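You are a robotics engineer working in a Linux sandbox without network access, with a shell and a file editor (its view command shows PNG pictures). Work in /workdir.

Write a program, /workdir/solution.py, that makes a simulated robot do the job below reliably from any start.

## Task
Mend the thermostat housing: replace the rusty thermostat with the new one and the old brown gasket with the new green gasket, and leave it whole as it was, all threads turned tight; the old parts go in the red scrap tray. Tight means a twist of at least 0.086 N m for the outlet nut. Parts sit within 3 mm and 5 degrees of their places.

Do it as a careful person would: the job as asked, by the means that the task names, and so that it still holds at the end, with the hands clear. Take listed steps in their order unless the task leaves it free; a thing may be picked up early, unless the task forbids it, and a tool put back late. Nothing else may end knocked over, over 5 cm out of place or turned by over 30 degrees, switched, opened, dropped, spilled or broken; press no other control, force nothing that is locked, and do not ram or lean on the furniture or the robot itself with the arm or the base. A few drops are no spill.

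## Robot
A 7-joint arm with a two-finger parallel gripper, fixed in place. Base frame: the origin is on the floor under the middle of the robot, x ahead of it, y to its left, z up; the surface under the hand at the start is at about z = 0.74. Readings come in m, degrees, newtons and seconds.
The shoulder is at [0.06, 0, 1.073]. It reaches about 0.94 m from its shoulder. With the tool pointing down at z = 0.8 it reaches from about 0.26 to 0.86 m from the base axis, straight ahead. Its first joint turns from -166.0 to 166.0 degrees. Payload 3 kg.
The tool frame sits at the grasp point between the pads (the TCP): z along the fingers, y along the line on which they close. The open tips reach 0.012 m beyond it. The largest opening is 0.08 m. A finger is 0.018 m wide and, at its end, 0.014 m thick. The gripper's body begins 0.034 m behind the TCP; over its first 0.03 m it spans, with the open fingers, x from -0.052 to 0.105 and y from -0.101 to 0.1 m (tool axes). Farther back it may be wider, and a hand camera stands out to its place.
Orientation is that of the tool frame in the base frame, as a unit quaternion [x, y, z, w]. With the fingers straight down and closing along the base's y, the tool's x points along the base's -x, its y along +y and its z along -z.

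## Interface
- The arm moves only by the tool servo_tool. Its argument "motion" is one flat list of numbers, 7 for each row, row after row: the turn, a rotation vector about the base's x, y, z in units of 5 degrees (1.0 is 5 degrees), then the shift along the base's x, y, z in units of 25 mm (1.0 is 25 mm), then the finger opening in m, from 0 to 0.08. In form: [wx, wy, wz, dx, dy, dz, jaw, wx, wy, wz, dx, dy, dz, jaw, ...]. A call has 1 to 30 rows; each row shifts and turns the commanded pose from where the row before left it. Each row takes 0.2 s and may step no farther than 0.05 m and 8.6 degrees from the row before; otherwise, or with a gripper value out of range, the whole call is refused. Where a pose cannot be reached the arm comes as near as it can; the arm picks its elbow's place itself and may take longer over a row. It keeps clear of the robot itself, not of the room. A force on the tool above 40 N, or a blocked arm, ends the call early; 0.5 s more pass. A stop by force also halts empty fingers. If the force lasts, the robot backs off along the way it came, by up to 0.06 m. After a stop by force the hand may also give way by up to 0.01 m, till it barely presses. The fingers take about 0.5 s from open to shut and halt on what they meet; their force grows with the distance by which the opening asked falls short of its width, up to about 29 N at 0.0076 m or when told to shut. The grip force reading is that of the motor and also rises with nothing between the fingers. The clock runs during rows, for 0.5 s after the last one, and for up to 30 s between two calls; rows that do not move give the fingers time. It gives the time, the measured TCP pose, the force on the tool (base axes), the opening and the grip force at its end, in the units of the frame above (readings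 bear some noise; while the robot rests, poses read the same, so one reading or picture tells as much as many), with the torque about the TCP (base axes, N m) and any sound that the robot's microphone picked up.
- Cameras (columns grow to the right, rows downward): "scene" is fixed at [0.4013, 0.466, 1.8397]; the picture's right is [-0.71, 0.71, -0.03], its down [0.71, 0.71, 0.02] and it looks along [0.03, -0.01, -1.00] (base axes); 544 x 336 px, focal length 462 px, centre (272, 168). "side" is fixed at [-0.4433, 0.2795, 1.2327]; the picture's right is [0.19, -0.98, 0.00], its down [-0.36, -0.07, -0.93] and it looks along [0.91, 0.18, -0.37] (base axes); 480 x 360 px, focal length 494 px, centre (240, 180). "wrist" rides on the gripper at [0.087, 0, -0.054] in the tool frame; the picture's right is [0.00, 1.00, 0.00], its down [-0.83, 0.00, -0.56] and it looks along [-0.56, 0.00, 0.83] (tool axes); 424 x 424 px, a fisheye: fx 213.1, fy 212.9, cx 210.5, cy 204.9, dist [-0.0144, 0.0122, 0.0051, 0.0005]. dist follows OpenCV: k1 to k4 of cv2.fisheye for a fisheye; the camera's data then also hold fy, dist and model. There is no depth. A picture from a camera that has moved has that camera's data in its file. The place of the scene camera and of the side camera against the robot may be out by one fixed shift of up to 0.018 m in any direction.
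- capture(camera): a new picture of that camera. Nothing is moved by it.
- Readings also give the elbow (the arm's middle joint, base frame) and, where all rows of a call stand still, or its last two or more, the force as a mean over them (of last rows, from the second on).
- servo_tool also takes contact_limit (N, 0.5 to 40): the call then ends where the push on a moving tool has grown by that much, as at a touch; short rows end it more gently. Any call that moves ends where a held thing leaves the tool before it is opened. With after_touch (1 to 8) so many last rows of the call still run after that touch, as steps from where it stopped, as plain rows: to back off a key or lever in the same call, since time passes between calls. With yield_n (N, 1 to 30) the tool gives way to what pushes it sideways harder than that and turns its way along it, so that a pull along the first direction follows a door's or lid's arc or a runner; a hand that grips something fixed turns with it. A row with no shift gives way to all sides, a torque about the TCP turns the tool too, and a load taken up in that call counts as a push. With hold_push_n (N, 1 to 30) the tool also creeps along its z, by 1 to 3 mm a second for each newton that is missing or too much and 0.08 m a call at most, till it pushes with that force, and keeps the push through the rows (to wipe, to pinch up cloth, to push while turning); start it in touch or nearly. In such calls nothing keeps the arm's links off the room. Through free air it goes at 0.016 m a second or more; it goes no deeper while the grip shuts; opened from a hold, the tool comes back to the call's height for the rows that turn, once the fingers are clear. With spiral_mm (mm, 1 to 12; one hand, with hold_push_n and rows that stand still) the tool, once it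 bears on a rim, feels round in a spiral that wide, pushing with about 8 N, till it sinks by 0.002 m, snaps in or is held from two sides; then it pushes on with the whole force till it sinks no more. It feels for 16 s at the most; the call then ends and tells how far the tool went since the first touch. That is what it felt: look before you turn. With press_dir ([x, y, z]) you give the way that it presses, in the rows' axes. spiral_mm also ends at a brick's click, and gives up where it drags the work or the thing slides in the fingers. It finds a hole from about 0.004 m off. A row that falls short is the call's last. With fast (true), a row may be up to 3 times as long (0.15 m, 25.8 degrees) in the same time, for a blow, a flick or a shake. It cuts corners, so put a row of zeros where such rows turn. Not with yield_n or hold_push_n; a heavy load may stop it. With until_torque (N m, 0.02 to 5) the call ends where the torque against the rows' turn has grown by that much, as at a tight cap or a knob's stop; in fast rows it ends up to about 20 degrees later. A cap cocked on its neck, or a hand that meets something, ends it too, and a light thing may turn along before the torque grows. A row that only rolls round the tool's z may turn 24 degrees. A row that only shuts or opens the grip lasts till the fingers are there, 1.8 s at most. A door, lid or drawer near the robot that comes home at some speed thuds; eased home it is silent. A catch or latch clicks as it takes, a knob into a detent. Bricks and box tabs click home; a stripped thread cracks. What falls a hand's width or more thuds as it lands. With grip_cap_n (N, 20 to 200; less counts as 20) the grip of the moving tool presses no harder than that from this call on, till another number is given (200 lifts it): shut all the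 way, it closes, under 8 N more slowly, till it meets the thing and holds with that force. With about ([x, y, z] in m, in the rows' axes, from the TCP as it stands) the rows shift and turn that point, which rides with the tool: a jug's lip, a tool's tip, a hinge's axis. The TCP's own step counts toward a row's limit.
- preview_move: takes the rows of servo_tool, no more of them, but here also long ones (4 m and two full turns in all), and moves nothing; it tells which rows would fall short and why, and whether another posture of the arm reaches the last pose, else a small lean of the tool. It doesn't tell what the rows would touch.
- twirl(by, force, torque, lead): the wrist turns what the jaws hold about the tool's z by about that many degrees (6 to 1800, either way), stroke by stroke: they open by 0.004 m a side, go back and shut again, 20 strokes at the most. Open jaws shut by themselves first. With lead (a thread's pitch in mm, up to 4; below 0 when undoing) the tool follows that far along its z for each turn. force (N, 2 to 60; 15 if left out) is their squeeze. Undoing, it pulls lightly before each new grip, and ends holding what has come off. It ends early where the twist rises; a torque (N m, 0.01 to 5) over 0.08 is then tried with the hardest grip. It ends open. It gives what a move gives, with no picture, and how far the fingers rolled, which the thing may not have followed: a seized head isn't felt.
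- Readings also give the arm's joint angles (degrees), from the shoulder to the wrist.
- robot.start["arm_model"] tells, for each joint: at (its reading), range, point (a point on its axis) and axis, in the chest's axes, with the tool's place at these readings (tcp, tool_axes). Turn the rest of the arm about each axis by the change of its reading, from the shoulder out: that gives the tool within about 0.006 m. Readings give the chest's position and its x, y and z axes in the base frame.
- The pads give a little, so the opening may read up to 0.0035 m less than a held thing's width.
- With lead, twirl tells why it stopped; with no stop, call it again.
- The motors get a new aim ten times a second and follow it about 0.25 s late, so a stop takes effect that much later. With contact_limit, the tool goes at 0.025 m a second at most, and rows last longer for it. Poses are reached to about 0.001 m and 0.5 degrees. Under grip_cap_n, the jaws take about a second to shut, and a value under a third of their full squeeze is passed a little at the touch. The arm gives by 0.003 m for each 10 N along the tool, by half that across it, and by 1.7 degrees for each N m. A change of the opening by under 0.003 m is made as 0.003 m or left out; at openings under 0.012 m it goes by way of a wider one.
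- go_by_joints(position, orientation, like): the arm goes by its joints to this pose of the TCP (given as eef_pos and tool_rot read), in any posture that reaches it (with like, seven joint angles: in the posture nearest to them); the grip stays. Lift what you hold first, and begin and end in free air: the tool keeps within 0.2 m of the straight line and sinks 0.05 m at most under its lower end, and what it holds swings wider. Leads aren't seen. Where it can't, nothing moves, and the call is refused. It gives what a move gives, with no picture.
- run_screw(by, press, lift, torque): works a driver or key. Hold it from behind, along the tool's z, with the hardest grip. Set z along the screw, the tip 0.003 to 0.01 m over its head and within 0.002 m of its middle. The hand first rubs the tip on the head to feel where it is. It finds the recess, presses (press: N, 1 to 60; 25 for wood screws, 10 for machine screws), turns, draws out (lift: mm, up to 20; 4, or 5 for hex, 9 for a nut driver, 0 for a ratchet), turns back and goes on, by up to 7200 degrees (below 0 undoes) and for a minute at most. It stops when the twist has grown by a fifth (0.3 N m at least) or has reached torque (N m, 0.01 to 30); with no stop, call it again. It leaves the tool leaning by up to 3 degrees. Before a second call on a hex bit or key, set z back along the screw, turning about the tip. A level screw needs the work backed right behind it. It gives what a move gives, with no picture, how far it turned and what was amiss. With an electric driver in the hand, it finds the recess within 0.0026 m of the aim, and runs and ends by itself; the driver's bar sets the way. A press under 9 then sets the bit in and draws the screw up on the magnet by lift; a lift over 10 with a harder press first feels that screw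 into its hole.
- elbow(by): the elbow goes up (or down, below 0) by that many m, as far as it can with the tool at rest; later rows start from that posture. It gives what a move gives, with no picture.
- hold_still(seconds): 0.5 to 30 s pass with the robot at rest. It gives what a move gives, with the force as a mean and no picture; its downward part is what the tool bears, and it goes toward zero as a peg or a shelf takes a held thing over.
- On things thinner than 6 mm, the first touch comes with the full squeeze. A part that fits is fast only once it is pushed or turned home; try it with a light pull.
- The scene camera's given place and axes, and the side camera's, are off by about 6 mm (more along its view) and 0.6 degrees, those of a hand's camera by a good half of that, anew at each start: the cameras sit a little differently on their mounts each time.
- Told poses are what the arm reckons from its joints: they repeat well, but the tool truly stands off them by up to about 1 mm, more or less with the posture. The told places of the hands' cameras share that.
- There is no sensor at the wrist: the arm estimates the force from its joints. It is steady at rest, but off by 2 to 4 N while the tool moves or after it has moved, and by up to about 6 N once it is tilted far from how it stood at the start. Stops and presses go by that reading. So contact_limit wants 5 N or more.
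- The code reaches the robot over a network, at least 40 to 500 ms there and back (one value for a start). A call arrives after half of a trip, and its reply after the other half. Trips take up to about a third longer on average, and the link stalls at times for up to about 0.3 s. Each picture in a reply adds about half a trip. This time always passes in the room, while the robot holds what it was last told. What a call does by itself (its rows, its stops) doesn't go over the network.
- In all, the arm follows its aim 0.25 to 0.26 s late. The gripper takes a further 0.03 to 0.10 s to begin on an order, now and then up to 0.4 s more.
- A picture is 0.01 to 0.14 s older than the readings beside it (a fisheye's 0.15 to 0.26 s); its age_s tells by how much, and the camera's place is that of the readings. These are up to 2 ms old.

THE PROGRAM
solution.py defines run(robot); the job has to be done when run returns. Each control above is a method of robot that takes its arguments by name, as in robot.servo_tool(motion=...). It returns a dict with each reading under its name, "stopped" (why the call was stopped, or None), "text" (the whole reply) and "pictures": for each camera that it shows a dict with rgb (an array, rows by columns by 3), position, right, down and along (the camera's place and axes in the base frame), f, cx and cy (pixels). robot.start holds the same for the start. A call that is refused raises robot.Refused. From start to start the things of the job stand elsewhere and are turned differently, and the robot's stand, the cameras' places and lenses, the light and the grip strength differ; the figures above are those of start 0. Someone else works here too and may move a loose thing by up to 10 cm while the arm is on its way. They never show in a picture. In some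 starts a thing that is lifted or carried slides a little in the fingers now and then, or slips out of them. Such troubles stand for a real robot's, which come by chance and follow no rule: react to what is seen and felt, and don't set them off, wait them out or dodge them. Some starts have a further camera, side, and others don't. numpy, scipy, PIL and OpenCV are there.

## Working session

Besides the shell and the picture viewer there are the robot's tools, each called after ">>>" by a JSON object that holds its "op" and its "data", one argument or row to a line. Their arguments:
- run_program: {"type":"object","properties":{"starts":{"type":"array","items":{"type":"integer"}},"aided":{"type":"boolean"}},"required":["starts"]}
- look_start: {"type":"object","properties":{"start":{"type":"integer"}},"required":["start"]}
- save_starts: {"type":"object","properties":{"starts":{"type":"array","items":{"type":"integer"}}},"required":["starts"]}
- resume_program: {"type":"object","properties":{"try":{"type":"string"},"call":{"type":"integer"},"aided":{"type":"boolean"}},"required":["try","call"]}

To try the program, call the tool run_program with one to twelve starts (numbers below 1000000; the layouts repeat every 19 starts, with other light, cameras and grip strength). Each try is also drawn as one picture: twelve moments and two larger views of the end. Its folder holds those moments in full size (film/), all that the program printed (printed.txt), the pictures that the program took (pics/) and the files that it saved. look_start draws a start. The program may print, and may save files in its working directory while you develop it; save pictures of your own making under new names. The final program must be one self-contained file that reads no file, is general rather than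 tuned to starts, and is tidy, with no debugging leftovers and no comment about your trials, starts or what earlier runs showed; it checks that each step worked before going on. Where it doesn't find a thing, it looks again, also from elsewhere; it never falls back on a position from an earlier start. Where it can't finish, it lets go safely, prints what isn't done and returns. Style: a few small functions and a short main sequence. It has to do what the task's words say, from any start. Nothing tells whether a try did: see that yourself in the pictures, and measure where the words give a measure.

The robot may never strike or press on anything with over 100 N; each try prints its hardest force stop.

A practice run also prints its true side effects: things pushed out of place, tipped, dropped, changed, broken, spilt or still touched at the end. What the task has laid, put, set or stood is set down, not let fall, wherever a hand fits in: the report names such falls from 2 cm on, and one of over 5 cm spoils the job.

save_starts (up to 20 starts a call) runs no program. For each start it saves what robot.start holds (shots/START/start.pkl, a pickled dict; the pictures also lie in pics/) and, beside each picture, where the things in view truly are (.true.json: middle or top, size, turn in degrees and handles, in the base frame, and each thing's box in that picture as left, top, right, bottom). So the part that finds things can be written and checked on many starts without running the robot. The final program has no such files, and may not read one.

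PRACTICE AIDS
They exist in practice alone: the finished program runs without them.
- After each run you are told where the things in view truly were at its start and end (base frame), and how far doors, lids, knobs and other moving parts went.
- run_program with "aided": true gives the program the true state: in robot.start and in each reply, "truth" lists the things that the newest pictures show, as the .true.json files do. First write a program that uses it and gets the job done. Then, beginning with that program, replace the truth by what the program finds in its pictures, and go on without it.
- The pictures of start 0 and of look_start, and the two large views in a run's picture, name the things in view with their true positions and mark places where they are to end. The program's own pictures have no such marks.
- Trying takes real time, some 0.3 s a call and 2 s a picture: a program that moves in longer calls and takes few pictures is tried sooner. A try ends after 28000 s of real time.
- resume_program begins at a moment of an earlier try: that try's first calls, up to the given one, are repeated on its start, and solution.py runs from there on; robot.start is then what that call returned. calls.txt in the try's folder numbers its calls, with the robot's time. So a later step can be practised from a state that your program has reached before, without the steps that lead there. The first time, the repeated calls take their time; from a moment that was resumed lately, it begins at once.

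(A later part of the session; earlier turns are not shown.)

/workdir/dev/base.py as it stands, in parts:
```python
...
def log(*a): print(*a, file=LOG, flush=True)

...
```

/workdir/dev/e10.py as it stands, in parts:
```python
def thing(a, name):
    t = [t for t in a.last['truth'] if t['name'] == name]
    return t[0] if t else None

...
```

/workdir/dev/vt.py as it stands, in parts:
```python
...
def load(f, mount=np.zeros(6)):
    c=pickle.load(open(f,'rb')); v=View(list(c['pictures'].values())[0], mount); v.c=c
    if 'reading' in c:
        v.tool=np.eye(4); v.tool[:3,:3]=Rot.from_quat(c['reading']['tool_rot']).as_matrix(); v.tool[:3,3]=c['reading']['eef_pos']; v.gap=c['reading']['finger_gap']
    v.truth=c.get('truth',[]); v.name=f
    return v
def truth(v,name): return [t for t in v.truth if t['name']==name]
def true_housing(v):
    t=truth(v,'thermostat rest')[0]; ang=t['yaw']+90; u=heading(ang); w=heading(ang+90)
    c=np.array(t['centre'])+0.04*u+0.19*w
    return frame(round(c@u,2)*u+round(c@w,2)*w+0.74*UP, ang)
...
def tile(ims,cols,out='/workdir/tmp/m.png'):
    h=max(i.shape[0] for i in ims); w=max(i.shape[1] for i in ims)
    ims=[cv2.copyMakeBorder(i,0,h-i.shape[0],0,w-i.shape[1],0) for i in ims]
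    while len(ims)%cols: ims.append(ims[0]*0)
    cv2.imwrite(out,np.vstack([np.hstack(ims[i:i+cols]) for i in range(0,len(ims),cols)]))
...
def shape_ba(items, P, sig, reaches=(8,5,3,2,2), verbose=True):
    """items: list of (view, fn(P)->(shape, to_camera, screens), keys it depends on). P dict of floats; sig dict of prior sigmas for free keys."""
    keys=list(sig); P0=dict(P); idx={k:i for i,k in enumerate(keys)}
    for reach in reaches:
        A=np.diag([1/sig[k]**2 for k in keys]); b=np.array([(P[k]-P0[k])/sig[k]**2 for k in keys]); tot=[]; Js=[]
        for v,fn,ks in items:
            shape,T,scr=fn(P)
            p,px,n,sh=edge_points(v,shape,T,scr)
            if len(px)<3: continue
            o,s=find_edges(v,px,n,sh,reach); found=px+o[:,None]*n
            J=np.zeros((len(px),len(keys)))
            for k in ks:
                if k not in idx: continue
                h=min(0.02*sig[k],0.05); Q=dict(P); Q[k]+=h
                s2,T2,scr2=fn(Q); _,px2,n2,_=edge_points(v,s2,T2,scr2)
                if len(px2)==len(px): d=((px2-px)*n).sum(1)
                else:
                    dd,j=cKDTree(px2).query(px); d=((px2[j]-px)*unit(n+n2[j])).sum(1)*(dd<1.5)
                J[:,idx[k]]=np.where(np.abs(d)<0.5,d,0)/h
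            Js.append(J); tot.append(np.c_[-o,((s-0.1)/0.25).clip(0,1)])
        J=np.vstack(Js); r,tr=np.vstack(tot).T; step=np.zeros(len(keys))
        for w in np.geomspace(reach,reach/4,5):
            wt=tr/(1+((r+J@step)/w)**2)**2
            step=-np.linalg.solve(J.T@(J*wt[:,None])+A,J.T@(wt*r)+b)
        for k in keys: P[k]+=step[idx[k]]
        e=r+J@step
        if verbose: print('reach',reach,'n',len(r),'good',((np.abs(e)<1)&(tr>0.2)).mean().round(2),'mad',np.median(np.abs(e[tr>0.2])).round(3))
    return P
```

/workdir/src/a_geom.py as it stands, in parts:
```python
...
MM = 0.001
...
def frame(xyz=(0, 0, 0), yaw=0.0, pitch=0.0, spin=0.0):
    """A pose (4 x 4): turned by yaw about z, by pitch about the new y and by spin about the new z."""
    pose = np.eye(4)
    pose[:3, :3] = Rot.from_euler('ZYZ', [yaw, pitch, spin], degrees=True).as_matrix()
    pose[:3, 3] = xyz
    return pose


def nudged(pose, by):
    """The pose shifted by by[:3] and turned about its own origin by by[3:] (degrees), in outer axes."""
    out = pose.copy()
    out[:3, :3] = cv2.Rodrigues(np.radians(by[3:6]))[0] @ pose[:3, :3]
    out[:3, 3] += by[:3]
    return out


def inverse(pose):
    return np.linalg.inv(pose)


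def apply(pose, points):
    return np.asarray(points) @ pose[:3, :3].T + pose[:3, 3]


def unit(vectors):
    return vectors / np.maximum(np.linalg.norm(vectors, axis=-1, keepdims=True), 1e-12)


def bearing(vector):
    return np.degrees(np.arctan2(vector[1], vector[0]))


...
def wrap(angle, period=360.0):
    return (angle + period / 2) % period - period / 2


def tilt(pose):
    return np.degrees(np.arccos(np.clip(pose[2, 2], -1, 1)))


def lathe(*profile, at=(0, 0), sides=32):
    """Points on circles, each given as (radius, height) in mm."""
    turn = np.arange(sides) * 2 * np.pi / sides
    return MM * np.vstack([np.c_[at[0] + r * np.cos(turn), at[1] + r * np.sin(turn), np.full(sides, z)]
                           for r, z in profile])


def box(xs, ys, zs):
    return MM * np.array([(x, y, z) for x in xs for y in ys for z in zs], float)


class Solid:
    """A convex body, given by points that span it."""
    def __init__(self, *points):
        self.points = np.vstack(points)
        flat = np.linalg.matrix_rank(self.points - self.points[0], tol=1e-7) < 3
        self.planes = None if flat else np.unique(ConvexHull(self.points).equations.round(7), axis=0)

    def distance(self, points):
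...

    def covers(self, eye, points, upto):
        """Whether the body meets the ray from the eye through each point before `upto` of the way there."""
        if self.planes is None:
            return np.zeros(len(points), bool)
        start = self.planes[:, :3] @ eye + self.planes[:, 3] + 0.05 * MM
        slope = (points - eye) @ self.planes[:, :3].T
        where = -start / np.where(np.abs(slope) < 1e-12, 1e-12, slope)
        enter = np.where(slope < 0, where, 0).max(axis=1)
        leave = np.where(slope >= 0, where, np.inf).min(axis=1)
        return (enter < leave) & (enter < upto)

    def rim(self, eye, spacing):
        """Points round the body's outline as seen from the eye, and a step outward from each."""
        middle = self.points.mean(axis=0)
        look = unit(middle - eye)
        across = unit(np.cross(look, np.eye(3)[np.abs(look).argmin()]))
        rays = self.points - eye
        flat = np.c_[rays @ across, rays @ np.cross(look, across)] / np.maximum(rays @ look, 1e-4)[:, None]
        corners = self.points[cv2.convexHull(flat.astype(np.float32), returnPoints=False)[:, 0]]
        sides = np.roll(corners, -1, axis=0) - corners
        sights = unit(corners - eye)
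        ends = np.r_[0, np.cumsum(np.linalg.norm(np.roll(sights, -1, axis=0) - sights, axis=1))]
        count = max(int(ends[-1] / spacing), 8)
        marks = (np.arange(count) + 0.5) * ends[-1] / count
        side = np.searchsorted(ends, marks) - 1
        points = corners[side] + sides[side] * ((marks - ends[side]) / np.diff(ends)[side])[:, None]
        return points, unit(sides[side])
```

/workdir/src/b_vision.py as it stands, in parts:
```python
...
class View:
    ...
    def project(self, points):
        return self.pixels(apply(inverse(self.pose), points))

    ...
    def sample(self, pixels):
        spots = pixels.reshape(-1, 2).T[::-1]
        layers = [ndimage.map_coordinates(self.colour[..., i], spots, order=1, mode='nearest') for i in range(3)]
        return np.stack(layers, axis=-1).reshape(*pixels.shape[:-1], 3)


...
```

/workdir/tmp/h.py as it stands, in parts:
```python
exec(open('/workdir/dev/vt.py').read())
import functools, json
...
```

View /workdir/tmp/m.png

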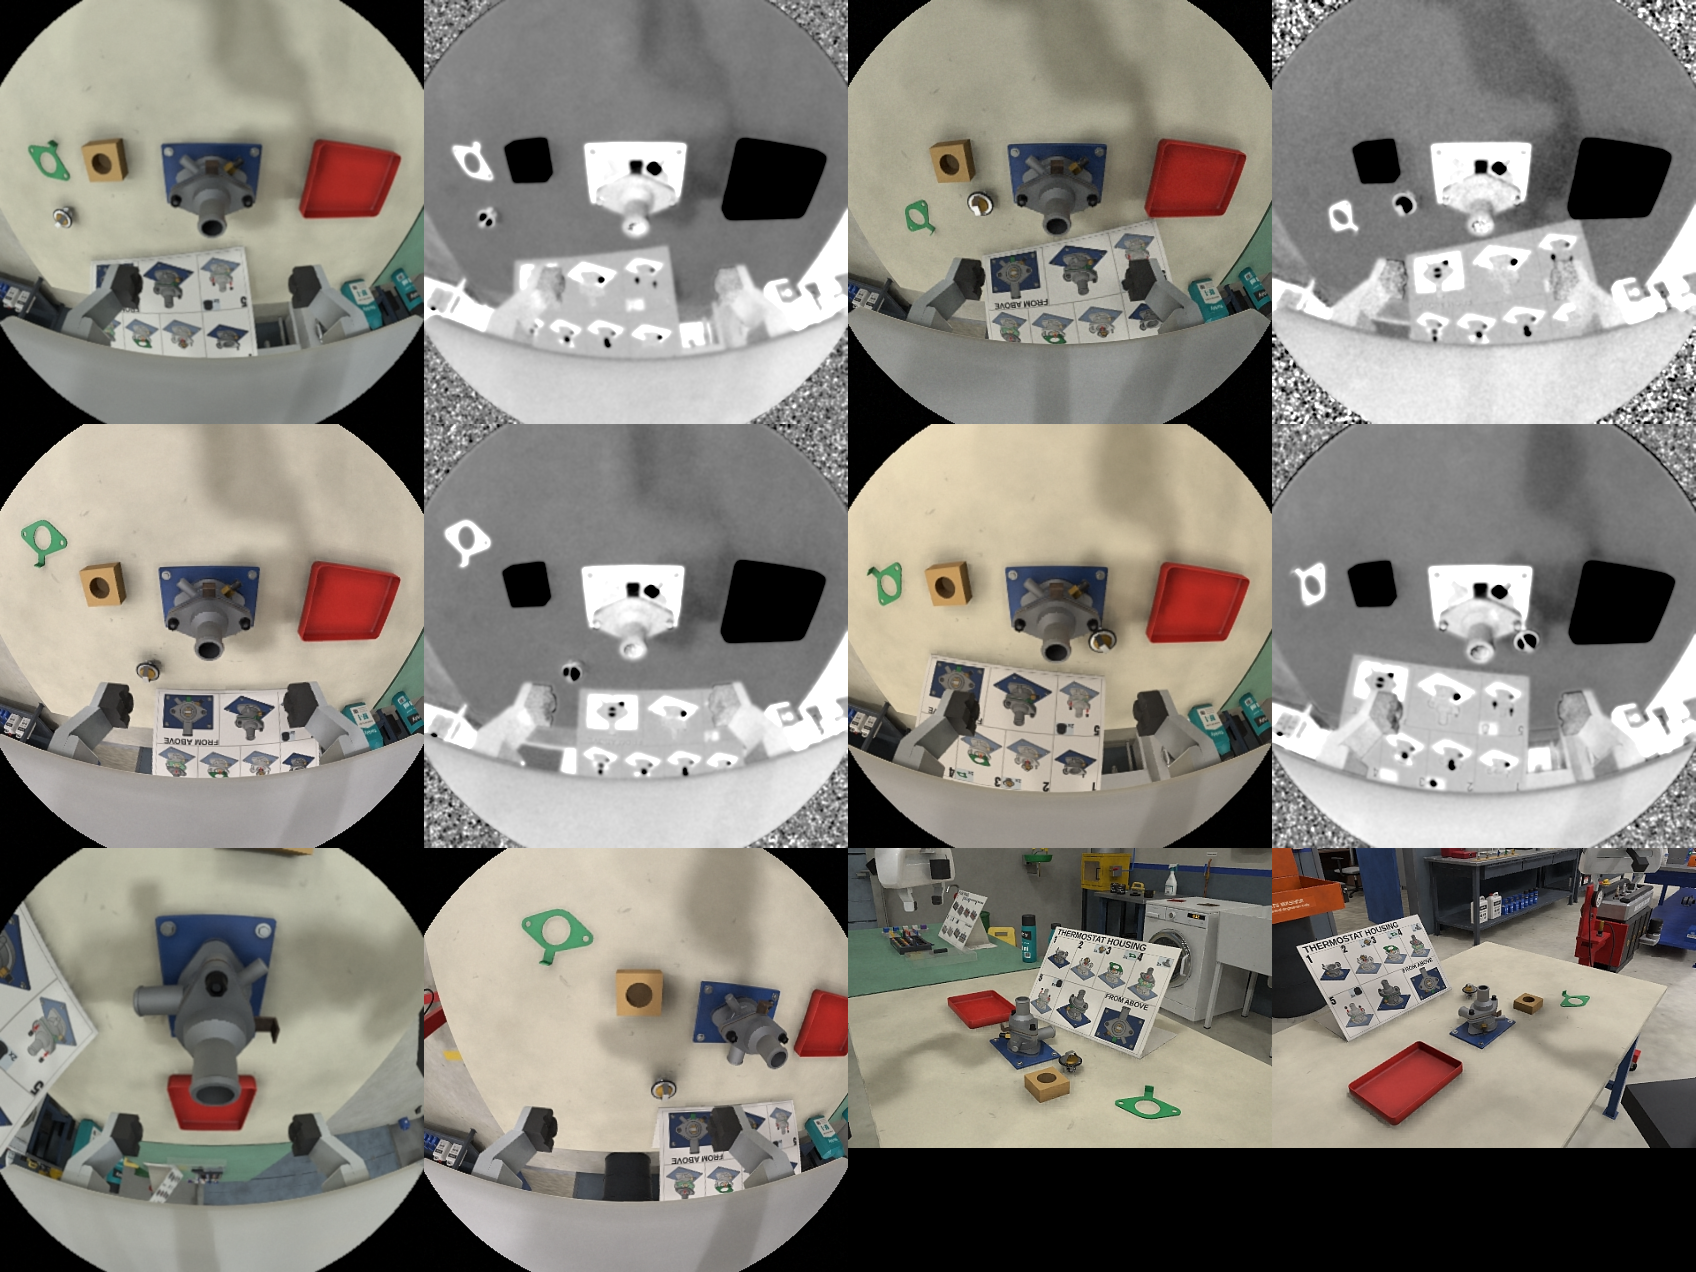

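```bash
cd /workdir; cat > tmp/t9.py <<'E'
exec(open('/workdir/tmp/h.py').read())
M=pickle.load(open('tmp/mounts.pkl','rb'))
def col(v,P): return v.sample(v.project(np.atleast_2d(P))).mean(0)
R={}
for s in (1,2,3,4,5,6,7,8,9,10,11,13):
    v=load(f'runs/011_start{s}/cal0.pkl',M[s]); H=true_housing(v); w=load(f'runs/011_start{s}/over1.pkl',M[s])
    g=truth(w,'new green gasket')[0]; G=frame([*g['centre'][:2],0.743],g['yaw']+90)@frame((0.0105,0,0))
    for k,vv,p in (('blue',v,apply(H,[-.05,.04,.007])),('blue2',v,apply(H,[-.02,.075,.007])),('grey',v,apply(H,[-.015,.035,.083])),('grey2',v,apply(H,[-.015,-.035,.083])),('neck',v,apply(H,[-.017,0,.125])),('nut',v,apply(H,[-.007,.052,.087])),('brown',v,apply(H,[-.045,0,.073])),('red',w,apply(H,[0,.26,.004])),('wood',w,apply(H,[-.068,-.218,.032])),('hole',w,apply(H,[-.04,-.19,.032])),('green',w,apply(G,[0,.035,0])),('table',w,apply(H,[-.15,-.1,0]))):
        R.setdefault(k,[]).append(col(vv,p))
for k,a in R.items():
    a=np.array(a); l=a.mean(1); print(k,np.median(a,0),'lum',np.percentile(l,[0,100]),'b-r',np.percentile((a[:,2]-a[:,0])/l,[0,50,100]),'g-r',np.percentile((a[:,1]-a[:,0])/l,[0,50,100]))
v=load('runs/006_start0/bare_a.pkl',M[0]); c=cv2.blur(v.colour,(3,3)); print('old gasket',c[48,300],c[30,298],'old thermo',c[148,385],c[140,392])
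v=load('runs/008_start0/open_a.pkl',M[0]); c=cv2.blur(v.colour,(3,3)); print('old gasket',c[190,160],c[190,262],'old thermo',c[190,205],c[200,235],c[210,212])
E
python tmp/t9.py; cat dev/e9.py | head -30; cut -c1-175 runs/010_start0/log.txt | grep -v '^\[' | tail -22
```

```text
blue [0.17 0.26 0.46] lum [0.23 0.32] b-r [0.93 0.99 1.05] g-r [0.25 0.28 0.31]
blue2 [0.14 0.21 0.4 ] lum [0.22 0.27] b-r [1.   1.06 1.15] g-r [0.29 0.31 0.34]
grey [0.46 0.47 0.52] lum [0.45 0.5 ] b-r [0.11 0.13 0.16] g-r [0.01 0.03 0.05]
grey2 [0.67 0.7  0.77] lum [0.66 0.75] b-r [0.13 0.15 0.16] g-r [0.03 0.03 0.04]
neck [0.43 0.44 0.46] lum [0.41 0.47] b-r [0.01 0.05 0.07] g-r [-0.01  0.01  0.03]
nut [0.08 0.07 0.07] lum [0.06 0.11] b-r [-0.14  0.02  0.27] g-r [-0.21 -0.02  0.11]
brown [0.29 0.26 0.25] lum [0.23 0.31] b-r [-0.21 -0.16 -0.13] g-r [-0.16 -0.12 -0.11]
red [0.8  0.2  0.19] lum [0.37 0.44] b-r [-1.64 -1.51 -1.41] g-r [-1.6  -1.5  -1.41]
wood [0.91 0.76 0.54] lum [0.72 0.75] b-r [-0.53 -0.5  -0.48] g-r [-0.22 -0.21 -0.19]
hole [0.38 0.31 0.23] lum [0.28 0.36] b-r [-0.59 -0.5  -0.45] g-r [-0.28 -0.23 -0.23]
green [0.34 0.76 0.55] lum [0.51 0.61] b-r [0.34 0.37 0.39] g-r [0.61 0.76 0.78]
table [0.79 0.79 0.78] lum [0.66 0.96] b-r [-0.07 -0.01  0.  ] g-r [-0.01  0.    0.02]
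old gasket [0.36 0.32 0.29] [0.39 0.33 0.32] old thermo [0.43 0.28 0.24] [0.31 0.25 0.23]
old gasket [0.44 0.37 0.35] [0.26 0.22 0.2 ] old thermo [0.35 0.28 0.26] [0.17 0.12 0.1 ] [0.43 0.3  0.26]
def run(robot):
    a = Arm(robot); a.jaw = 0.024
    a.sync(165)
    u = np.array([1, 1]) / 2 ** .5; v = np.array([-1, 1]) / 2 ** .5; H = 0.68 * u
    N = H - 0.052 * v
    a.snap('s0')
    nut = lambda: [t[1] for t in a.truth('nut') if t[0][2] > 0.8]
    for k in range(3):
        a.go([*N, 0.8425], 165, jaw=0.024); a.settle(0.0006)
        a.go(jaw=0); a.say('grip')
        for y in range(160, 104, -5):
            a.go(yaw=y); l = a.last
            log(y, 'yaw %.1f' % a.yaw, nut(), 'Mz', l['moment'][2], 'gap', l['finger_gap'], 'F', l['wrist_force'], [x for x in l['text'].split('\n') if not x.startswith(('clock', 'eef', 'tool_rot', 'wrist_f', 'moment', 'finger', 'grasp', 'joint', 'elbow', 'chest'))])
        a.go(jaw=0.024); a.say('open'); log(nut())
    a.up(0.87); a.snap('s1')
135 yaw 134.8 [14.0] Mz 0.19 gap 0.0139 F [0.9, -1.9, 0.7] []
130 yaw 130.1 [14.0] Mz 0.17 gap 0.0139 F [0.6, -1.0, -0.7] []
125 yaw 124.9 [14.0] Mz 0.09 gap 0.0137 F [0.9, -0.1, 0.7] []
120 yaw 120.0 [14.0] Mz 0.05 gap 0.0134 F [1.8, -0.8, -0.1] []
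115 yaw 114.7 [14.0] Mz -0.03 gap 0.0132 F [2.0, -2.2, -1.3] []
110 yaw 109.4 [14.0] Mz -0.06 gap 0.0125 F [0.8, -3.9, 3.0] []
105 yaw 104.8 [14.0] Mz 0.11 gap 0.0122 F [2.8, -2.9, 2.2] []
open t 637.9 p [0.5179, 0.4436, 0.8431] e [ 0.3 -0.5  0.6] yaw 104.9 F [0.1, -1.7, -0.4] M [0.15, 0.1, -0.01] gap 0.0242 g 0.0 J7 -96.2  
grip t 642.8 p [0.5174, 0.4442, 0.8427] e [-0.2  0.1  0.2] yaw 164.7 F [-0.2, 0.1, -0.7] M [0.07, 0.16, 0.12] gap 0.0125 g 28.6 J7 -141.8  
160 yaw 160.4 [14.0] Mz 0.32 gap 0.0125 F [-0.9, 1.4, -0.6] []
155 yaw 155.2 [14.0] Mz 0.04 gap 0.013 F [-0.9, -0.6, -1.7] []
150 yaw 150.3 [13.0] Mz 0.1 gap 0.0132 F [0.5, -1.6, 0.1] []
145 yaw 145.1 [13.0] Mz 0.26 gap 0.0137 F [-0.3, -0.3, -0.3] []
140 yaw 140.1 [13.0] Mz 0.16 gap 0.0139 F [0.5, 0.3, 0.8] []
135 yaw 134.7 [13.0] Mz 0.07 gap 0.0139 F [-1.6, 0.1, -1.1] []
130 yaw 130.0 [13.0] Mz 0.24 gap 0.0139 F [-0.1, -1.0, -1.4] []
125 yaw 125.0 [13.0] Mz 0.01 gap 0.0137 F [1.4, -0.9, -0.7] []
120 yaw 119.9 [13.0] Mz 0.0 gap 0.0134 F [0.6, -0.6, 0.3] []
115 yaw 114.8 [13.0] Mz 0.03 gap 0.0132 F [1.0, -1.0, -1.6] []
110 yaw 109.6 [13.0] Mz 0.04 gap 0.0125 F [2.0, -1.4, 0.6] []
105 yaw 104.7 [13.0] Mz 0.02 gap 0.0122 F [1.0, -3.2, -0.9] []
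open t 654.3 p [0.5173, 0.4441, 0.8435] e [-0.3  0.   1. ] yaw 104.7 F [0.6, -0.9, 0.1] M [0.21, 0.04, 0.26] gap 0.0242 g 0.1 J7 -95.7  
```

```bash
cd /workdir; python - <<'E'
s=open('src/a_geom.py').read()
a=s.index('    def covers(self'); b=s.index('    def rim(self')
s=s[:a]+'''    def entry(self, eye, points):
        """Where the ray from the eye through each point enters the body, as a share of the way to that point."""
        if self.planes is None:
            return np.full(len(points), np.inf)
        start = self.planes[:, :3] @ eye + self.planes[:, 3] + 0.05 * MM
        slope = (points - eye) @ self.planes[:, :3].T
        where = -start / np.where(np.abs(slope) < 1e-12, 1e-12, slope)
        enter = np.where(slope < 0, where, 0).max(axis=1)
        return np.where(enter < np.where(slope >= 0, where, np.inf).min(axis=1), enter, np.inf)

'''+s[b:]
s=s.replace("and a step outward from each.","and the way it runs at each.")
s=s.replace('''def inverse(pose):''','''def raised(pose, height):
    return nudged(pose, [0, 0, height, 0, 0, 0])


def inverse(pose):''')
s=s.replace('''def lathe(''','''def apart(one, other):
    """The distance between the origins of two poses."""
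    return np.linalg.norm(one[:3, 3] - other[:3, 3])


def lathe(''')
s=s.replace('''        self.planes = None if flat else np.unique(ConvexHull(self.points).equations.round(7), axis=0)
''','''        self.planes = None if flat else np.unique(ConvexHull(self.points).equations.round(6), axis=0)
        self.middle = (self.points.min(axis=0) + self.points.max(axis=0)) / 2
        self.radius = np.linalg.norm(self.points - self.middle, axis=1).max()
''').replace('''        middle = self.points.mean(axis=0)
        look = unit(middle - eye)''','''        look = unit(self.middle - eye)''')
open('src/a_geom.py','w').write(s)
E
cat > src/b_vision.py <<'E'


# ---------------------------------------------------------------- pictures

class View:
    """A picture with its camera. Colours are held as shares of the table's colour."""

    def __init__(self, picture, mount=np.zeros(6), fingers=()):
        rgb = picture['rgb'].astype(np.float32)
        self.colour = rgb / table_colour(rgb)
        self.told = np.eye(4)
        self.told[:3, :3] = Rot.from_matrix(np.c_[picture['right'], picture['down'], picture['along']]).as_matrix()
        self.told[:3, 3] = picture['position']
        self.focal = np.array([picture['f'], picture.get('fy', picture['f'])])
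        self.centre = np.array([picture['cx'], picture['cy']])
        self.dist = np.array(picture['dist'], float) if picture.get('model') == 'fisheye' else None
        self.pose = self.mounted(mount)
        self.fingers = fingers

    def mounted(self, mount):
        return self.told @ nudged(np.eye(4), mount)

    def pixels(self, points):
        """Where points given in the camera's frame show in the picture."""
        if self.dist is None:
            return self.centre + self.focal * points[:, :2] / np.maximum(points[:, 2:], 1e-6)
        radius = np.maximum(np.hypot(points[:, 0], points[:, 1]), 1e-12)
        angle = np.minimum(np.arctan2(radius, points[:, 2]), 1.6)
        bent = angle * np.polyval([*self.dist[::-1], 1.0], angle ** 2)
        return self.centre + self.focal * points[:, :2] * (bent / radius)[:, None]

    def project(self, points):
        return self.pixels(apply(inverse(self.pose), points))

    def on_level(self, pixel, height):
        """The point at that height which shows at this pixel."""
        flat = (np.asarray(pixel, float) - self.centre) / self.focal
        if self.dist is not None:
            flat = cv2.fisheye.undistortPoints(flat[None, None], np.eye(3), self.dist)[0, 0]
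        ray = self.pose[:3, :3] @ [*flat, 1.0]
        return self.pose[:3, 3] + ray * (height - self.pose[2, 3]) / min(ray[2], -1e-3)

    def shows(self, pixels):
        """Whether pixels lie in the picture, inside the lens's circle and clear of the hand's body."""
        inside = ((pixels > 3) & (pixels < np.array(self.colour.shape[1::-1]) - 4)).all(axis=-1)
        if self.dist is None:
            return inside
        across, down = np.moveaxis(pixels - self.centre, -1, 0)
        return inside & (np.hypot(across, down) < 218) & (down < 146 - across ** 2 / 900)

    def blocked(self, points, screens=()):
        """For each point, the share of the way from the camera at which a finger or a screen is first met."""
        first = np.full(len(points), np.inf)
        for body, pose in [*self.fingers, *screens]:
            local = inverse(pose)
            first = np.minimum(first, body.entry(apply(local, self.pose[:3, 3]), apply(local, points)))
        return first

    def sample(self, pixels):
        spots = pixels.reshape(-1, 2).T[::-1]
        layers = [ndimage.map_coordinates(self.colour[..., i], spots, order=1, mode='nearest') for i in range(3)]
        return np.stack(layers, axis=-1).reshape(*pixels.shape[:-1], 3)

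    def mask(self, test):
        """The pixels whose brightness, blueness and greenness (both against red) pass the test."""
        red, green, blue = np.moveaxis(cv2.GaussianBlur(self.colour, (0, 0), 1.0), 2, 0)
        light = (red + green + blue) / 3 + 0.01
        grid = np.dstack(np.meshgrid(np.arange(light.shape[1]), np.arange(light.shape[0])))
        return test(light, (blue - red) / light, (green - red) / light) & self.shows(grid)


def table_colour(rgb):
    """The colour of the lit table, whose tint is the commonest among the bright and faintly warm ones."""
    pixels = cv2.blur(rgb, (5, 5))[::3, ::3].reshape(-1, 3) + 1
    tint = np.log(pixels[:, [0, 2]] / pixels[:, 1:2])
    near = (pixels.sum(axis=1) > 180) & (np.abs(tint[:, 0]) < 0.2) & (np.abs(tint[:, 1] + 0.22) < 0.25)
    if near.sum() < 100:
        return np.percentile(pixels, 75, axis=0)
    for _ in range(3):
        off = np.linalg.norm(tint - np.median(tint[near], axis=0), axis=1)
        near &= off <= np.percentile(off[near], 70)
    return np.percentile(pixels[near], 70, axis=0)


class Outline:
    """Solids whose common outline shows as a step in `shade`, a mix of red, green and blue that is higher inside.

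    Solids without a shade show no useful edge; they only hide others.
    """

    def __init__(self, shade, *solids):
        self.shade, self.solids = shade, solids


def edge_points(view, shape, to_camera, screens=()):
    """Points on the visible outlines of a shape: in its frame, in the picture, their outward normals and shades."""
    eye = inverse(to_camera)[:3, 3]
    found = []
    for outline in shape:
        if outline.shade is None:
            continue
        for solid in outline.solids:
            rim, way = solid.rim(eye, 2.5 / view.focal[0])
            keep = np.ones(len(rim), bool)
            for other in shape:
                for body in other.solids:
                    if body is not solid:
                        keep &= body.entry(eye, rim) > (9 if other is outline else 0.99)
            found.append(np.c_[rim, way, np.tile(outline.shade, (len(rim), 1))][keep])
    points, ways, shades = np.hsplit(np.vstack(found), 3)
    seen = apply(to_camera, points)
    pixels = view.pixels(seen)
    way = unit(view.pixels(apply(to_camera, points + 1e-5 * ways)) - pixels)
    keep = view.shows(pixels) & (view.blocked(apply(view.pose, seen), screens) > 0.97)
    return points[keep], pixels[keep], np.c_[way[:, 1], -way[:, 0]][keep], shades[keep]


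def find_edges(view, pixels, normals, shades, reach):
    """How far outward of each pixel the step in shade lies, and how far that finding can be trusted (0 to 1)."""
    offsets = np.arange(-reach - 3, reach + 3.1, 0.5)
    line = (view.sample(pixels[:, None] + offsets[:, None] * normals[:, None]) * shades[:, None]).sum(axis=2)
    slope = -7 * ndimage.gaussian_filter1d(line, 1.6, axis=1, order=1)[:, 5:-5]
    offsets = offsets[5:-5]
    peak = np.zeros(slope.shape, bool)
    peak[:, 1:-1] = (slope[:, 1:-1] >= slope[:, :-2]) & (slope[:, 1:-1] > slope[:, 2:])
    best = np.where(peak, slope * np.exp(-0.5 * (offsets / reach) ** 2), -9).argmax(axis=1).clip(1, len(offsets) - 2)
    rows = np.arange(len(best))
    left, top, right = slope[rows, best - 1], slope[rows, best], slope[rows, best + 1]
    fine = (0.25 * (left - right) / np.minimum(left - 2 * top + right, -1e-9)).clip(-0.25, 0.25)
    return offsets[best] + fine, np.where(peak[rows, best], (top - 0.08) / 0.2, 0).clip(0, 1)


def fit_edges(sights, spread, reaches=(8, 5, 3, 2, 2)):
    """Find the numbers that lay shapes on their edges in pictures.

    A sight is (view, shape, function from the numbers to the shape's pose in the camera, screens).
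    `spread` tells how far from zero each number is likely to be. Returns the numbers and the match:
    the share of the visible outline that lies on an edge.
    """
    spread = np.asarray(spread, float)
    free = np.flatnonzero(spread)
    numbers = np.zeros(len(spread))
    for reach in reaches:
        marks, trust = [], []
        for view, shape, place, screens in sights:
            points, pixels, normals, shades = edge_points(view, shape, place(numbers), screens)
            offset, sure = find_edges(view, pixels, normals, shades, reach)
            marks.append((view, place, points, pixels + offset[:, None] * normals, normals))
            trust.extend(sure)

        def misses(trial):
            return np.concatenate([((view.pixels(apply(place(trial), points)) - edges) * normals).sum(axis=1)
                                   for view, place, points, edges, normals in marks])

        miss = misses(numbers)
        slopes = 1e3 * np.stack([misses(numbers + 1e-3 * np.diag(spread)[i]) - miss for i in free], axis=1)
        step = np.zeros(len(free))
        for width in np.geomspace(reach, max(reach / 4, 0.8), 5):
            weight = trust / (1 + ((miss + slopes @ step) / width) ** 2) ** 2 / max(reach / 2, 1) ** 2
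            step = -np.linalg.solve(slopes.T @ (slopes * weight[:, None]) + np.eye(len(free)),
                                    slopes.T @ (weight * miss) + numbers[free] / spread[free])
        numbers[free] += step * spread[free]
    return numbers, (trust * np.exp(-0.5 * (miss + slopes @ step) ** 2)).sum() / (len(miss) + 3)


def track(shape, pose, views, spread, screens=(), reaches=(8, 5, 3, 2, 2)):
    """Move a pose, by about `spread` (three in mm, three in degrees), onto the shape's edges in the views."""
    sights = [(view, shape, lambda by, seen=inverse(view.pose): seen @ nudged(pose, by), screens) for view in views]
    by, match = fit_edges(sights, np.multiply(spread, [MM, MM, MM, 1, 1, 1]), reaches)
    return nudged(pose, by), match


def blobs(thing, view, level):
    """The middles of the patches that have the thing's colour and could be the thing by their size."""
    mask = cv2.morphologyEx(view.mask(thing.colour).astype(np.uint8), cv2.MORPH_CLOSE, np.ones((3, 3)))
    _, _, stats, middles = cv2.connectedComponentsWithStats(mask)
    for (_, _, width, height, area), middle in zip(stats[1:], middles[1:]):
        point = view.on_level(middle, level)
        size = thing.radius * view.focal[0] / np.linalg.norm(point - view.pose[:3, 3])
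        if area > max(0.12 * size ** 2, 5) and 0.5 * size < max(width, height) < 5 * size:
            yield middle


def guesses(thing, view, pixel, level, yaw=0.0):
    """For each way in which the thing can lie on that level, the pose near the pixel that suits the picture best."""
    centre = view.on_level(pixel, level + thing.middle[2])
    size = thing.radius * view.focal[0] / np.linalg.norm(centre - view.pose[:3, 3])
    blur = max(0.05 * size, 1.0)
    smooth = cv2.GaussianBlur(view.colour, (0, 0), blur)
    slopes = -3 * blur * np.stack([np.gradient(smooth, axis=1), np.gradient(smooth, axis=0)], axis=-1)
    steps = np.arange(-0.6 * size, 0.6 * size, 1.3 * blur)
    shifts = np.dstack(np.meshgrid(steps, steps)).reshape(-1, 2)
    for poses in thing.lies:
        best = (0.0, None)
        for turned in poses:
            pose = frame(yaw=yaw) @ turned
            height = level + apply(pose, thing.middle)[2]
            pose[:3, 3] += view.on_level(pixel, height) - apply(pose, thing.middle)
            _, pixels, normals, shades = edge_points(view, thing.shape, inverse(view.pose) @ pose)
            some = slice(None, None, len(pixels) // 60 + 1)
            spots = np.rint(pixels[some, None] + shifts).astype(int).clip(0, np.array(smooth.shape[1::-1]) - 1)
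            steps_up = np.einsum('psca,pc,pa->ps', slopes[spots[..., 1], spots[..., 0]], shades[some], normals[some])
            score = steps_up.clip(0, 0.5).sum(axis=0) / (len(spots) + 5)
            if score.max() > best[0]:
                pose[:3, 3] += view.on_level(pixel + shifts[score.argmax()], height) - apply(pose, thing.middle)
                best = (score.max(), pose)
        if best[0] > 0.1:
            yield best[1]
E
cat > src/c_shapes.py <<'E'


# ---------------------------------------------------------------- the things
# Sizes are in mm. A thing's frame has its origin in the middle of its underside and z up when it stands as it
# should. On the housing x points away from the gasket's tab and y along the line through the studs.

DARK, BROWN, GREY = np.array([-0.7, -0.7, -0.7]), np.array([-1.8, -0.2, -0.2]), np.array([-2.2, -0.6, 1.0])
GREEN, BLUE, RED = np.array([-2.5, 2.5, 0.0]), np.array([-2.0, 0.0, 2.0]), np.array([2.0, -2.0, 0.0])
STUD_Y, STUD_TOP, FLANGE_TOP = 52, 94, 70


class Thing:
    """What a thing looks like, the room it takes, and how it can lie: each way as (pitch, spins, yaws)."""

    def __init__(self, name, shape, colour, ways, bulk=None):
        self.name, self.shape, self.colour = name, shape, colour
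        self.bulk = bulk or [solid for outline in shape for solid in outline.solids if solid.planes is not None]
        self.points = np.vstack([solid.points for solid in self.bulk])
        self.middle = (self.points.min(axis=0) + self.points.max(axis=0)) / 2
        self.radius = np.abs(self.points - self.middle).max()
        self.lies = [[self.resting(frame(yaw=yaw, pitch=pitch, spin=spin), 0.0) for yaw in yaws for spin in spins]
                     for pitch, spins, yaws in ways]

    def foot(self, pose):
        """The height of the thing's lowest point."""
        return apply(pose, self.points)[:, 2].min()

    def resting(self, pose, level):
        return raised(pose, level - self.foot(pose))


def flange(low, high):
    return Solid(lathe((36, low), (36, high)), *[lathe((12, low), (12, high), at=(0, y)) for y in (STUD_Y, -STUD_Y)])


def pipe(radius, length, height, yaw):
    return Solid(apply(frame((0, 0, height * MM), yaw, 90), lathe((radius, 0), (radius, length), sides=12)))


def gasket(name, shade, colour):
    holes = [lathe((24.6, 2))] + [lathe((4.6, 2), at=(0, y)) for y in (STUD_Y, -STUD_Y)]
    sheet = Outline(shade, flange(1, 2.6), Solid(box((-57, -30), (-8.7, 8.7), (1, 2.6))),
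                    Solid(box((-57, -54.3), (-8.7, 8.7), (0, 17.5))))
    return Thing(name, [sheet, *[Outline(-shade, Solid(hole)) for hole in holes]], colour,
                 [(0, [0], range(0, 360, 8)), (-170.5, [0], range(0, 360, 8))])


def thermostat(name, new):
    ring = Solid(lathe((25.8, 26.8), (26.8, 27.8), (26.8, 29.7), (25.8, 30.7)))
    cage = Solid(lathe((6, 0), (13, 4), (17, 26), sides=12))
    valve = Solid(lathe((17.3, 30.8), (16, 34.4)))
    bridge = [Solid(box((s * 22, s * 20.5), (-6, 6), [31]), box((s * 9.5, s * 8), (-6, 6), [51])) for s in (1, -1)]
    bridge.append(Solid(box((-9.5, 9.5), (-6, 6), (49.5, 51))))
    if new:
        return Thing(name, [Outline(DARK, ring), Outline(-BLUE, valve), Outline(0.8 * BLUE, *bridge), Outline(None, cage)],
                     lambda light, blue, green: (light < 0.36) & (np.abs(blue) < 0.4) | (blue < -0.75) & (green > -0.7),
                     [(0, [0], range(0, 180, 12)), (61, [0, 60, 120], range(0, 360, 15))])
    return Thing(name, [Outline(BROWN, ring), Outline(None, cage, Solid(lathe((14, 31), (6, 50), sides=12)))], is_brown,
                 [(0, [0], [0]), (61, [0], range(0, 360, 15))], [ring, cage, *bridge])


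def nut(name):
    body = Outline(DARK, Solid(lathe((8.3, 0), (8.3, 1.6), sides=24)), Solid(lathe((7.4, 0), (7.4, 11.8), sides=6)))
    return Thing(name, [body], lambda light, blue, green: (light < 0.24) & (np.abs(blue) < 0.6),
                 [(0, [0], range(0, 60, 12)), (100, [30], range(0, 360, 15)), (180, [0], range(0, 60, 12))])


def is_brown(light, blue, green):
    return (light < 0.48) & (green > -0.7) & (blue + green < -0.2)


def is_green(light, blue, green):
    return (green > 0.4) & (green > blue)


def is_table(light, blue, green):
    return (light > 0.4) & (blue < 0.04) & (blue > -0.17) & (np.abs(green + 0.04) < 0.09)


PLATE = Solid(box((-59.2, 59.2), (-84, 84), (0, 6.9)))
BOLTS = [Solid(lathe((8, 6.9), (8, 7.7), (6, 12.5), at=(x, y), sides=20)) for x in (46.9, -46.9) for y in (71.8, -71.8)]
CASTING = [flange(7, 14), Solid(lathe((31, 14), (31, 60), sides=16)), flange(60, FLANGE_TOP), pipe(16, 80, 38, 0),
           pipe(7, 58, 36, -135), pipe(8, 62, 36, 135),
           *[Solid(lathe((4, FLANGE_TOP), (4, STUD_TOP), at=(0, y), sides=12)) for y in (STUD_Y, -STUD_Y)]]
HOUSING = Thing('housing', [Outline(BLUE, PLATE), *[Outline(-BLUE, bolt) for bolt in BOLTS], Outline(None, *CASTING)],
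                lambda light, blue, green: (blue > 0.55) & (blue > green + 0.3), [(0, [0], range(0, 180, 8))])
OUTLET = Thing('water outlet',
               [Outline(GREY, flange(0, 10.2), Solid(lathe((26.3, 10), (26.3, 24), (17, 34.4))),
                        Solid(lathe((17, 34), (17, 70))), Solid(lathe((17, 64.3), (18.5, 70), (17, 74)))),
                Outline(DARK, Solid(lathe((13.2, 74.1))))],
               lambda light, blue, green: (light < 0.85) & (light > 0.25) & (blue > 0.05) & (blue < 0.4) & (np.abs(green) < 0.15),
               [(0, [0], range(0, 180, 8)), (106, [-25, 0, 25], range(0, 360, 10))])
OLD_GASKET, NEW_GASKET = gasket('old gasket', BROWN, is_brown), gasket('new gasket', GREEN, is_green)
OLD_THERMOSTAT, NEW_THERMOSTAT = thermostat('rusty thermostat', False), thermostat('new thermostat', True)
NUTS = {1: nut('left nut'), -1: nut('right nut')}
TRAY = Thing('scrap tray', [Outline(RED, Solid(*[lathe((10, 0), (10, 30), at=(x, y), sides=12) for x in (70, -70) for y in (100, -100)]))],
             lambda light, blue, green: (green < -0.9) & (blue < -0.9), [(0, [0], range(0, 180, 8))],
             [Solid(box((-80, 80), (-110, 110), (0, 4)))]
             + [Solid(box((s * 74, s * 80), (-110, 110), (0, 30))) for s in (1, -1)]
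             + [Solid(box((-80, 80), (s * 104, s * 110), (0, 30))) for s in (1, -1)])
REST = Thing('thermostat rest', [Outline(-BLUE, Solid(box((-35, 35), (-35, 35), (0, 32)))), Outline(DARK, Solid(lathe((20, 32.1))))],
             lambda light, blue, green: (blue < -0.3) & (green > -0.45), [(0, [0], range(0, 90, 8))])
LEAFLET = Thing('leaflet', [Outline(None, Solid(box((0, 193), (-210, 210), [0]), box([135], (-210, 210), [265])))], None, [])

SEATS = {OLD_THERMOSTAT: frame((0, 0, 0.040), 90), NEW_THERMOSTAT: frame((0, 0, 0.040), 90),
         OLD_GASKET: frame((0, 0, 0.070)), NEW_GASKET: frame((0, 0, 0.070)), OUTLET: frame((0, 0, 0.073)),
         **{part: frame((0, side * STUD_Y * MM, 0.083)) for side, part in NUTS.items()}}

# The hand in the tool's frame; a finger's y counts from the face of its pad.
PAD = [Outline(DARK, Solid(box((-10, 10), (0.1, 8.7), (-4.5, 8.3))))]
FINGER = [Solid(box((-9, 9), (0, 14), (-7, 12))), Solid(box((-10, 10), (7, 15), [-5]), box((-10, 10), (17, 28), (-24, -35)))]
FINGER_SHADOW = [Solid(box((-11, 11), (-1, 15), (-6, 10))), FINGER[1]]
HAND = [Solid(box((-18, 18), (-101, 101), [-34]), box((-32, 32), (-104, 104), (-50, -110))),
        Solid(box((-53, -20), (-35, 35), (-44, -100))),
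        Solid(box([105], (-23, 23), [-41]), box([69], (-23, 23), [-65]), box((83, 120), (-23, 23), [-85]), box([119], (-23, 23), [-61])),
        Solid(box((20, 90), (-20, 20), (-72, -110))),
        Solid(lathe((55, -110), (65, -280), sides=12))]
E
python - <<'E'
s=open('/workdir/dev/vt.py').read()
s=s.replace("v=View(list(c['pictures'].values())[0], mount); v.c=c","v=View(list(c['pictures'].values())[0], mount); v.c=c; v.rgb=list(c['pictures'].values())[0]['rgb']")
s=s.replace("v.gap=c['reading']['finger_gap']","v.gap=c['reading']['finger_gap']; v.fingers=[(b,v.tool@frame(yaw=y)@frame((0,v.gap/2,0))) for y in (0,180) for b in FINGER_SHADOW] if v.dist is not None else ()")
s=s.replace("((s-0.1)/0.25).clip(0,1)","s")
open('/workdir/dev/vt.py','w').write(s)
E
cat > tmp/t10.py <<'E'
exec(open('/workdir/dev/vt.py').read())
import time
M=pickle.load(open('tmp/mounts.pkl','rb'))
names={NEW_GASKET:'new green gasket',NEW_THERMOSTAT:'new thermostat',TRAY:'red scrap tray',REST:'thermostat rest',HOUSING:'water outlet'}
for th,nm in names.items():
  print(nm)
  for s in (1,2,3,4,5,6,7,8,9,10,11,13):
    v=load(f"runs/011_start{s}/{'over0' if th in (TRAY,HOUSING) else 'over1'}.pkl",M[s]); t=truth(v,nm); t0=time.time(); R=[]; nb=0
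    for px in blobs(th,v,0.74):
        p=v.on_level(px,0.74)
        if np.hypot(*p[:2])>1.0: continue
        nb+=1
        for g in guesses(th,v,px,0.74):
            q,m=track(th.shape,g,[v],(10,10,1,1,1,8),reaches=(5,3,2)); R.append((m,q))
    R.sort(key=lambda r:-r[0])
    print(' ',s,nb,'%.1fs'%(time.time()-t0),[(round(float(m),2),int(np.linalg.norm(apply(q,th.middle)[:2]-t[0]['centre'][:2])*1000) if t else None,int(tilt(q)),int(wrap(bearing(q[:,0])-t[0]['yaw']-90*(th is not NEW_THERMOSTAT),360 if th is NEW_GASKET else 180))if t else None) for m,q in R[:4]])
E
time python tmp/t10.py
```

```text
new green gasket
  1 1 0.3s [(0.89, 2, 0, 0), (0.45, 4, 170, 3)]
  2 1 0.3s [(0.89, 0, 0, 0), (0.48, 8, 170, 4)]
  3 1 0.3s [(0.88, 1, 0, 0), (0.6, 9, 170, -179)]
  4 1 0.3s [(0.91, 0, 0, 0), (0.39, 6, 170, 0)]
  5 1 0.3s [(0.94, 1, 0, 0), (0.59, 18, 170, -1)]
  6 1 0.3s [(0.96, 0, 0, 0), (0.54, 7, 169, -2)]
  7 1 0.3s [(0.94, 4, 0, 0), (0.6, 18, 170, 0)]
  8 1 0.3s [(0.94, 1, 0, 0), (0.47, 4, 170, -1)]
  9 1 0.3s [(0.94, 2, 0, 0), (0.54, 11, 169, 1)]
  10 1 0.3s [(0.93, 1, 0, 0), (0.7, 13, 169, -1)]
  11 1 0.3s [(0.95, 0, 0, 0), (0.61, 14, 170, -1)]
  13 1 0.3s [(0.92, 0, 0, 0), (0.56, 12, 169, 1)]
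new thermostat
  1 8 1.7s [(0.58, 222, 60, 26), (0.39, 302, 61, 69), (0.33, 300, 60, 26), (0.32, 414, 60, -3)]
  2 5 1.1s [(0.61, 1, 0, 0), (0.43, 210, 61, -70), (0.37, 9, 60, -26), (0.32, 147, 61, -84)]
  3 4 0.8s [(0.7, 1, 0, -4), (0.49, 5, 61, -76), (0.44, 229, 60, 71), (0.23, 160, 61, 51)]
  4 6 1.3s [(0.5, 176, 60, 59), (0.45, 465, 61, -76), (0.31, 468, 61, -77), (0.26, 201, 0, 12)]
  5 11 2.4s [(0.77, 2, 0, -1), (0.52, 4, 60, 8), (0.51, 527, 60, -23), (0.51, 153, 60, 9)]
  6 9 2.0s [(0.73, 3, 0, 4), (0.63, 580, 60, -43), (0.54, 6, 61, 4), (0.5, 117, 60, 6)]
  7 18 3.9s [(0.8, 4, 0, 1), (0.79, 4, 0, -5), (0.52, 365, 60, -85), (0.5, 5, 60, 32)]
  8 10 2.1s [(0.67, 2, 0, 6), (0.53, 3, 60, -11), (0.46, 300, 61, -2), (0.38, 455, 60, -60)]
  9 9 2.0s [(0.48, 44, 61, 16), (0.4, 193, 61, 4), (0.36, 306, 61, -40), (0.32, 188, 0, -47)]
  10 14 3.0s [(0.66, 1, 0, -11), (0.45, 139, 61, 40), (0.44, 281, 60, 39), (0.39, 747, 60, -81)]
  11 11 2.4s [(0.82, 1, 0, 0), (0.82, 1, 0, 0), (0.64, 4, 60, -2), (0.55, 2, 61, 41)]
  13 12 2.6s [(0.71, 3, 0, -4), (0.48, 3, 61, -22), (0.48, 260, 61, 14), (0.47, 136, 60, -43)]
red scrap tray
  1 1 0.1s [(0.85, 4, 1, 0)]
  2 1 0.1s [(0.76, 2, 2, 0)]
  3 1 0.1s [(0.84, 4, 1, 0)]
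  4 1 0.1s [(0.84, 4, 1, 0)]
  5 1 0.1s [(0.88, 3, 1, 0)]
  6 1 0.1s [(0.88, 4, 1, 0)]
  7 1 0.1s [(0.84, 2, 1, 0)]
  8 1 0.1s [(0.87, 5, 1, 0)]
  9 1 0.1s [(0.92, 5, 1, 0)]
  10 1 0.1s [(0.83, 6, 1, 0)]
  11 1 0.1s [(0.89, 4, 1, 0)]
  13 1 0.1s [(0.84, 3, 1, 0)]
thermostat rest
  1 3 0.1s [(0.95, 1, 0, 0), (0.46, 488, 0, 87)]
  2 4 0.1s [(0.94, 0, 0, 0), (0.43, 484, 0, -3), (0.2, 432, 0, -26)]
  3 3 0.1s [(0.95, 2, 0, 0), (0.17, 430, 0, -43)]
  4 4 0.1s [(0.95, 1, 0, 0), (0.46, 480, 0, -5)]
  5 4 0.1s [(0.95, 1, 0, 0), (0.43, 479, 0, -5)]
  6 3 0.1s [(0.95, 1, 0, 0)]
  7 4 0.1s [(0.95, 2, 0, 0), (0.44, 477, 0, 89), (0.18, 173, 0, 24), (0.18, 427, 0, 66)]
  8 5 0.1s [(0.96, 0, 0, 0), (0.45, 483, 0, 87), (0.19, 429, 0, 57)]
  9 1 0.0s [(0.96, 2, 0, 0)]
  10 5 0.1s [(0.95, 1, 0, 0), (0.45, 478, 0, -5), (0.19, 295, 0, -32), (0.17, 431, 0, -29)]
  11 5 0.2s [(0.95, 1, 0, 0), (0.45, 479, 0, 0), (0.23, 60, 0, -10), (0.2, 63, 0, -29)]
  13 3 0.1s [(0.94, 1, 0, 0), (0.17, 432, 0, -28)]
water outlet
  1 3 0.3s [(0.71, 9, 0, 0)]
  2 1 0.1s [(0.74, 10, 0, 0)]
  3 1 0.1s [(0.72, 10, 0, 0)]
  4 2 0.2s [(0.82, 11, 0, 0)]
  5 4 0.4s [(0.81, 10, 0, 0)]
  6 1 0.2s [(0.82, 11, 0, 0)]
  7 3 0.3s [(0.75, 9, 0, 0)]
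  8 3 0.3s [(0.78, 9, 0, 0)]
  9 3 0.3s [(0.77, 12, 0, 0)]
  10 3 0.3s [(0.73, 11, 0, 0)]
  11 2 0.2s [(0.77, 11, 0, 0)]
  13 3 0.3s [(0.77, 11, 0, 0)]
real	0m35.311s
user	0m34.989s
sys	0m0.309s
```

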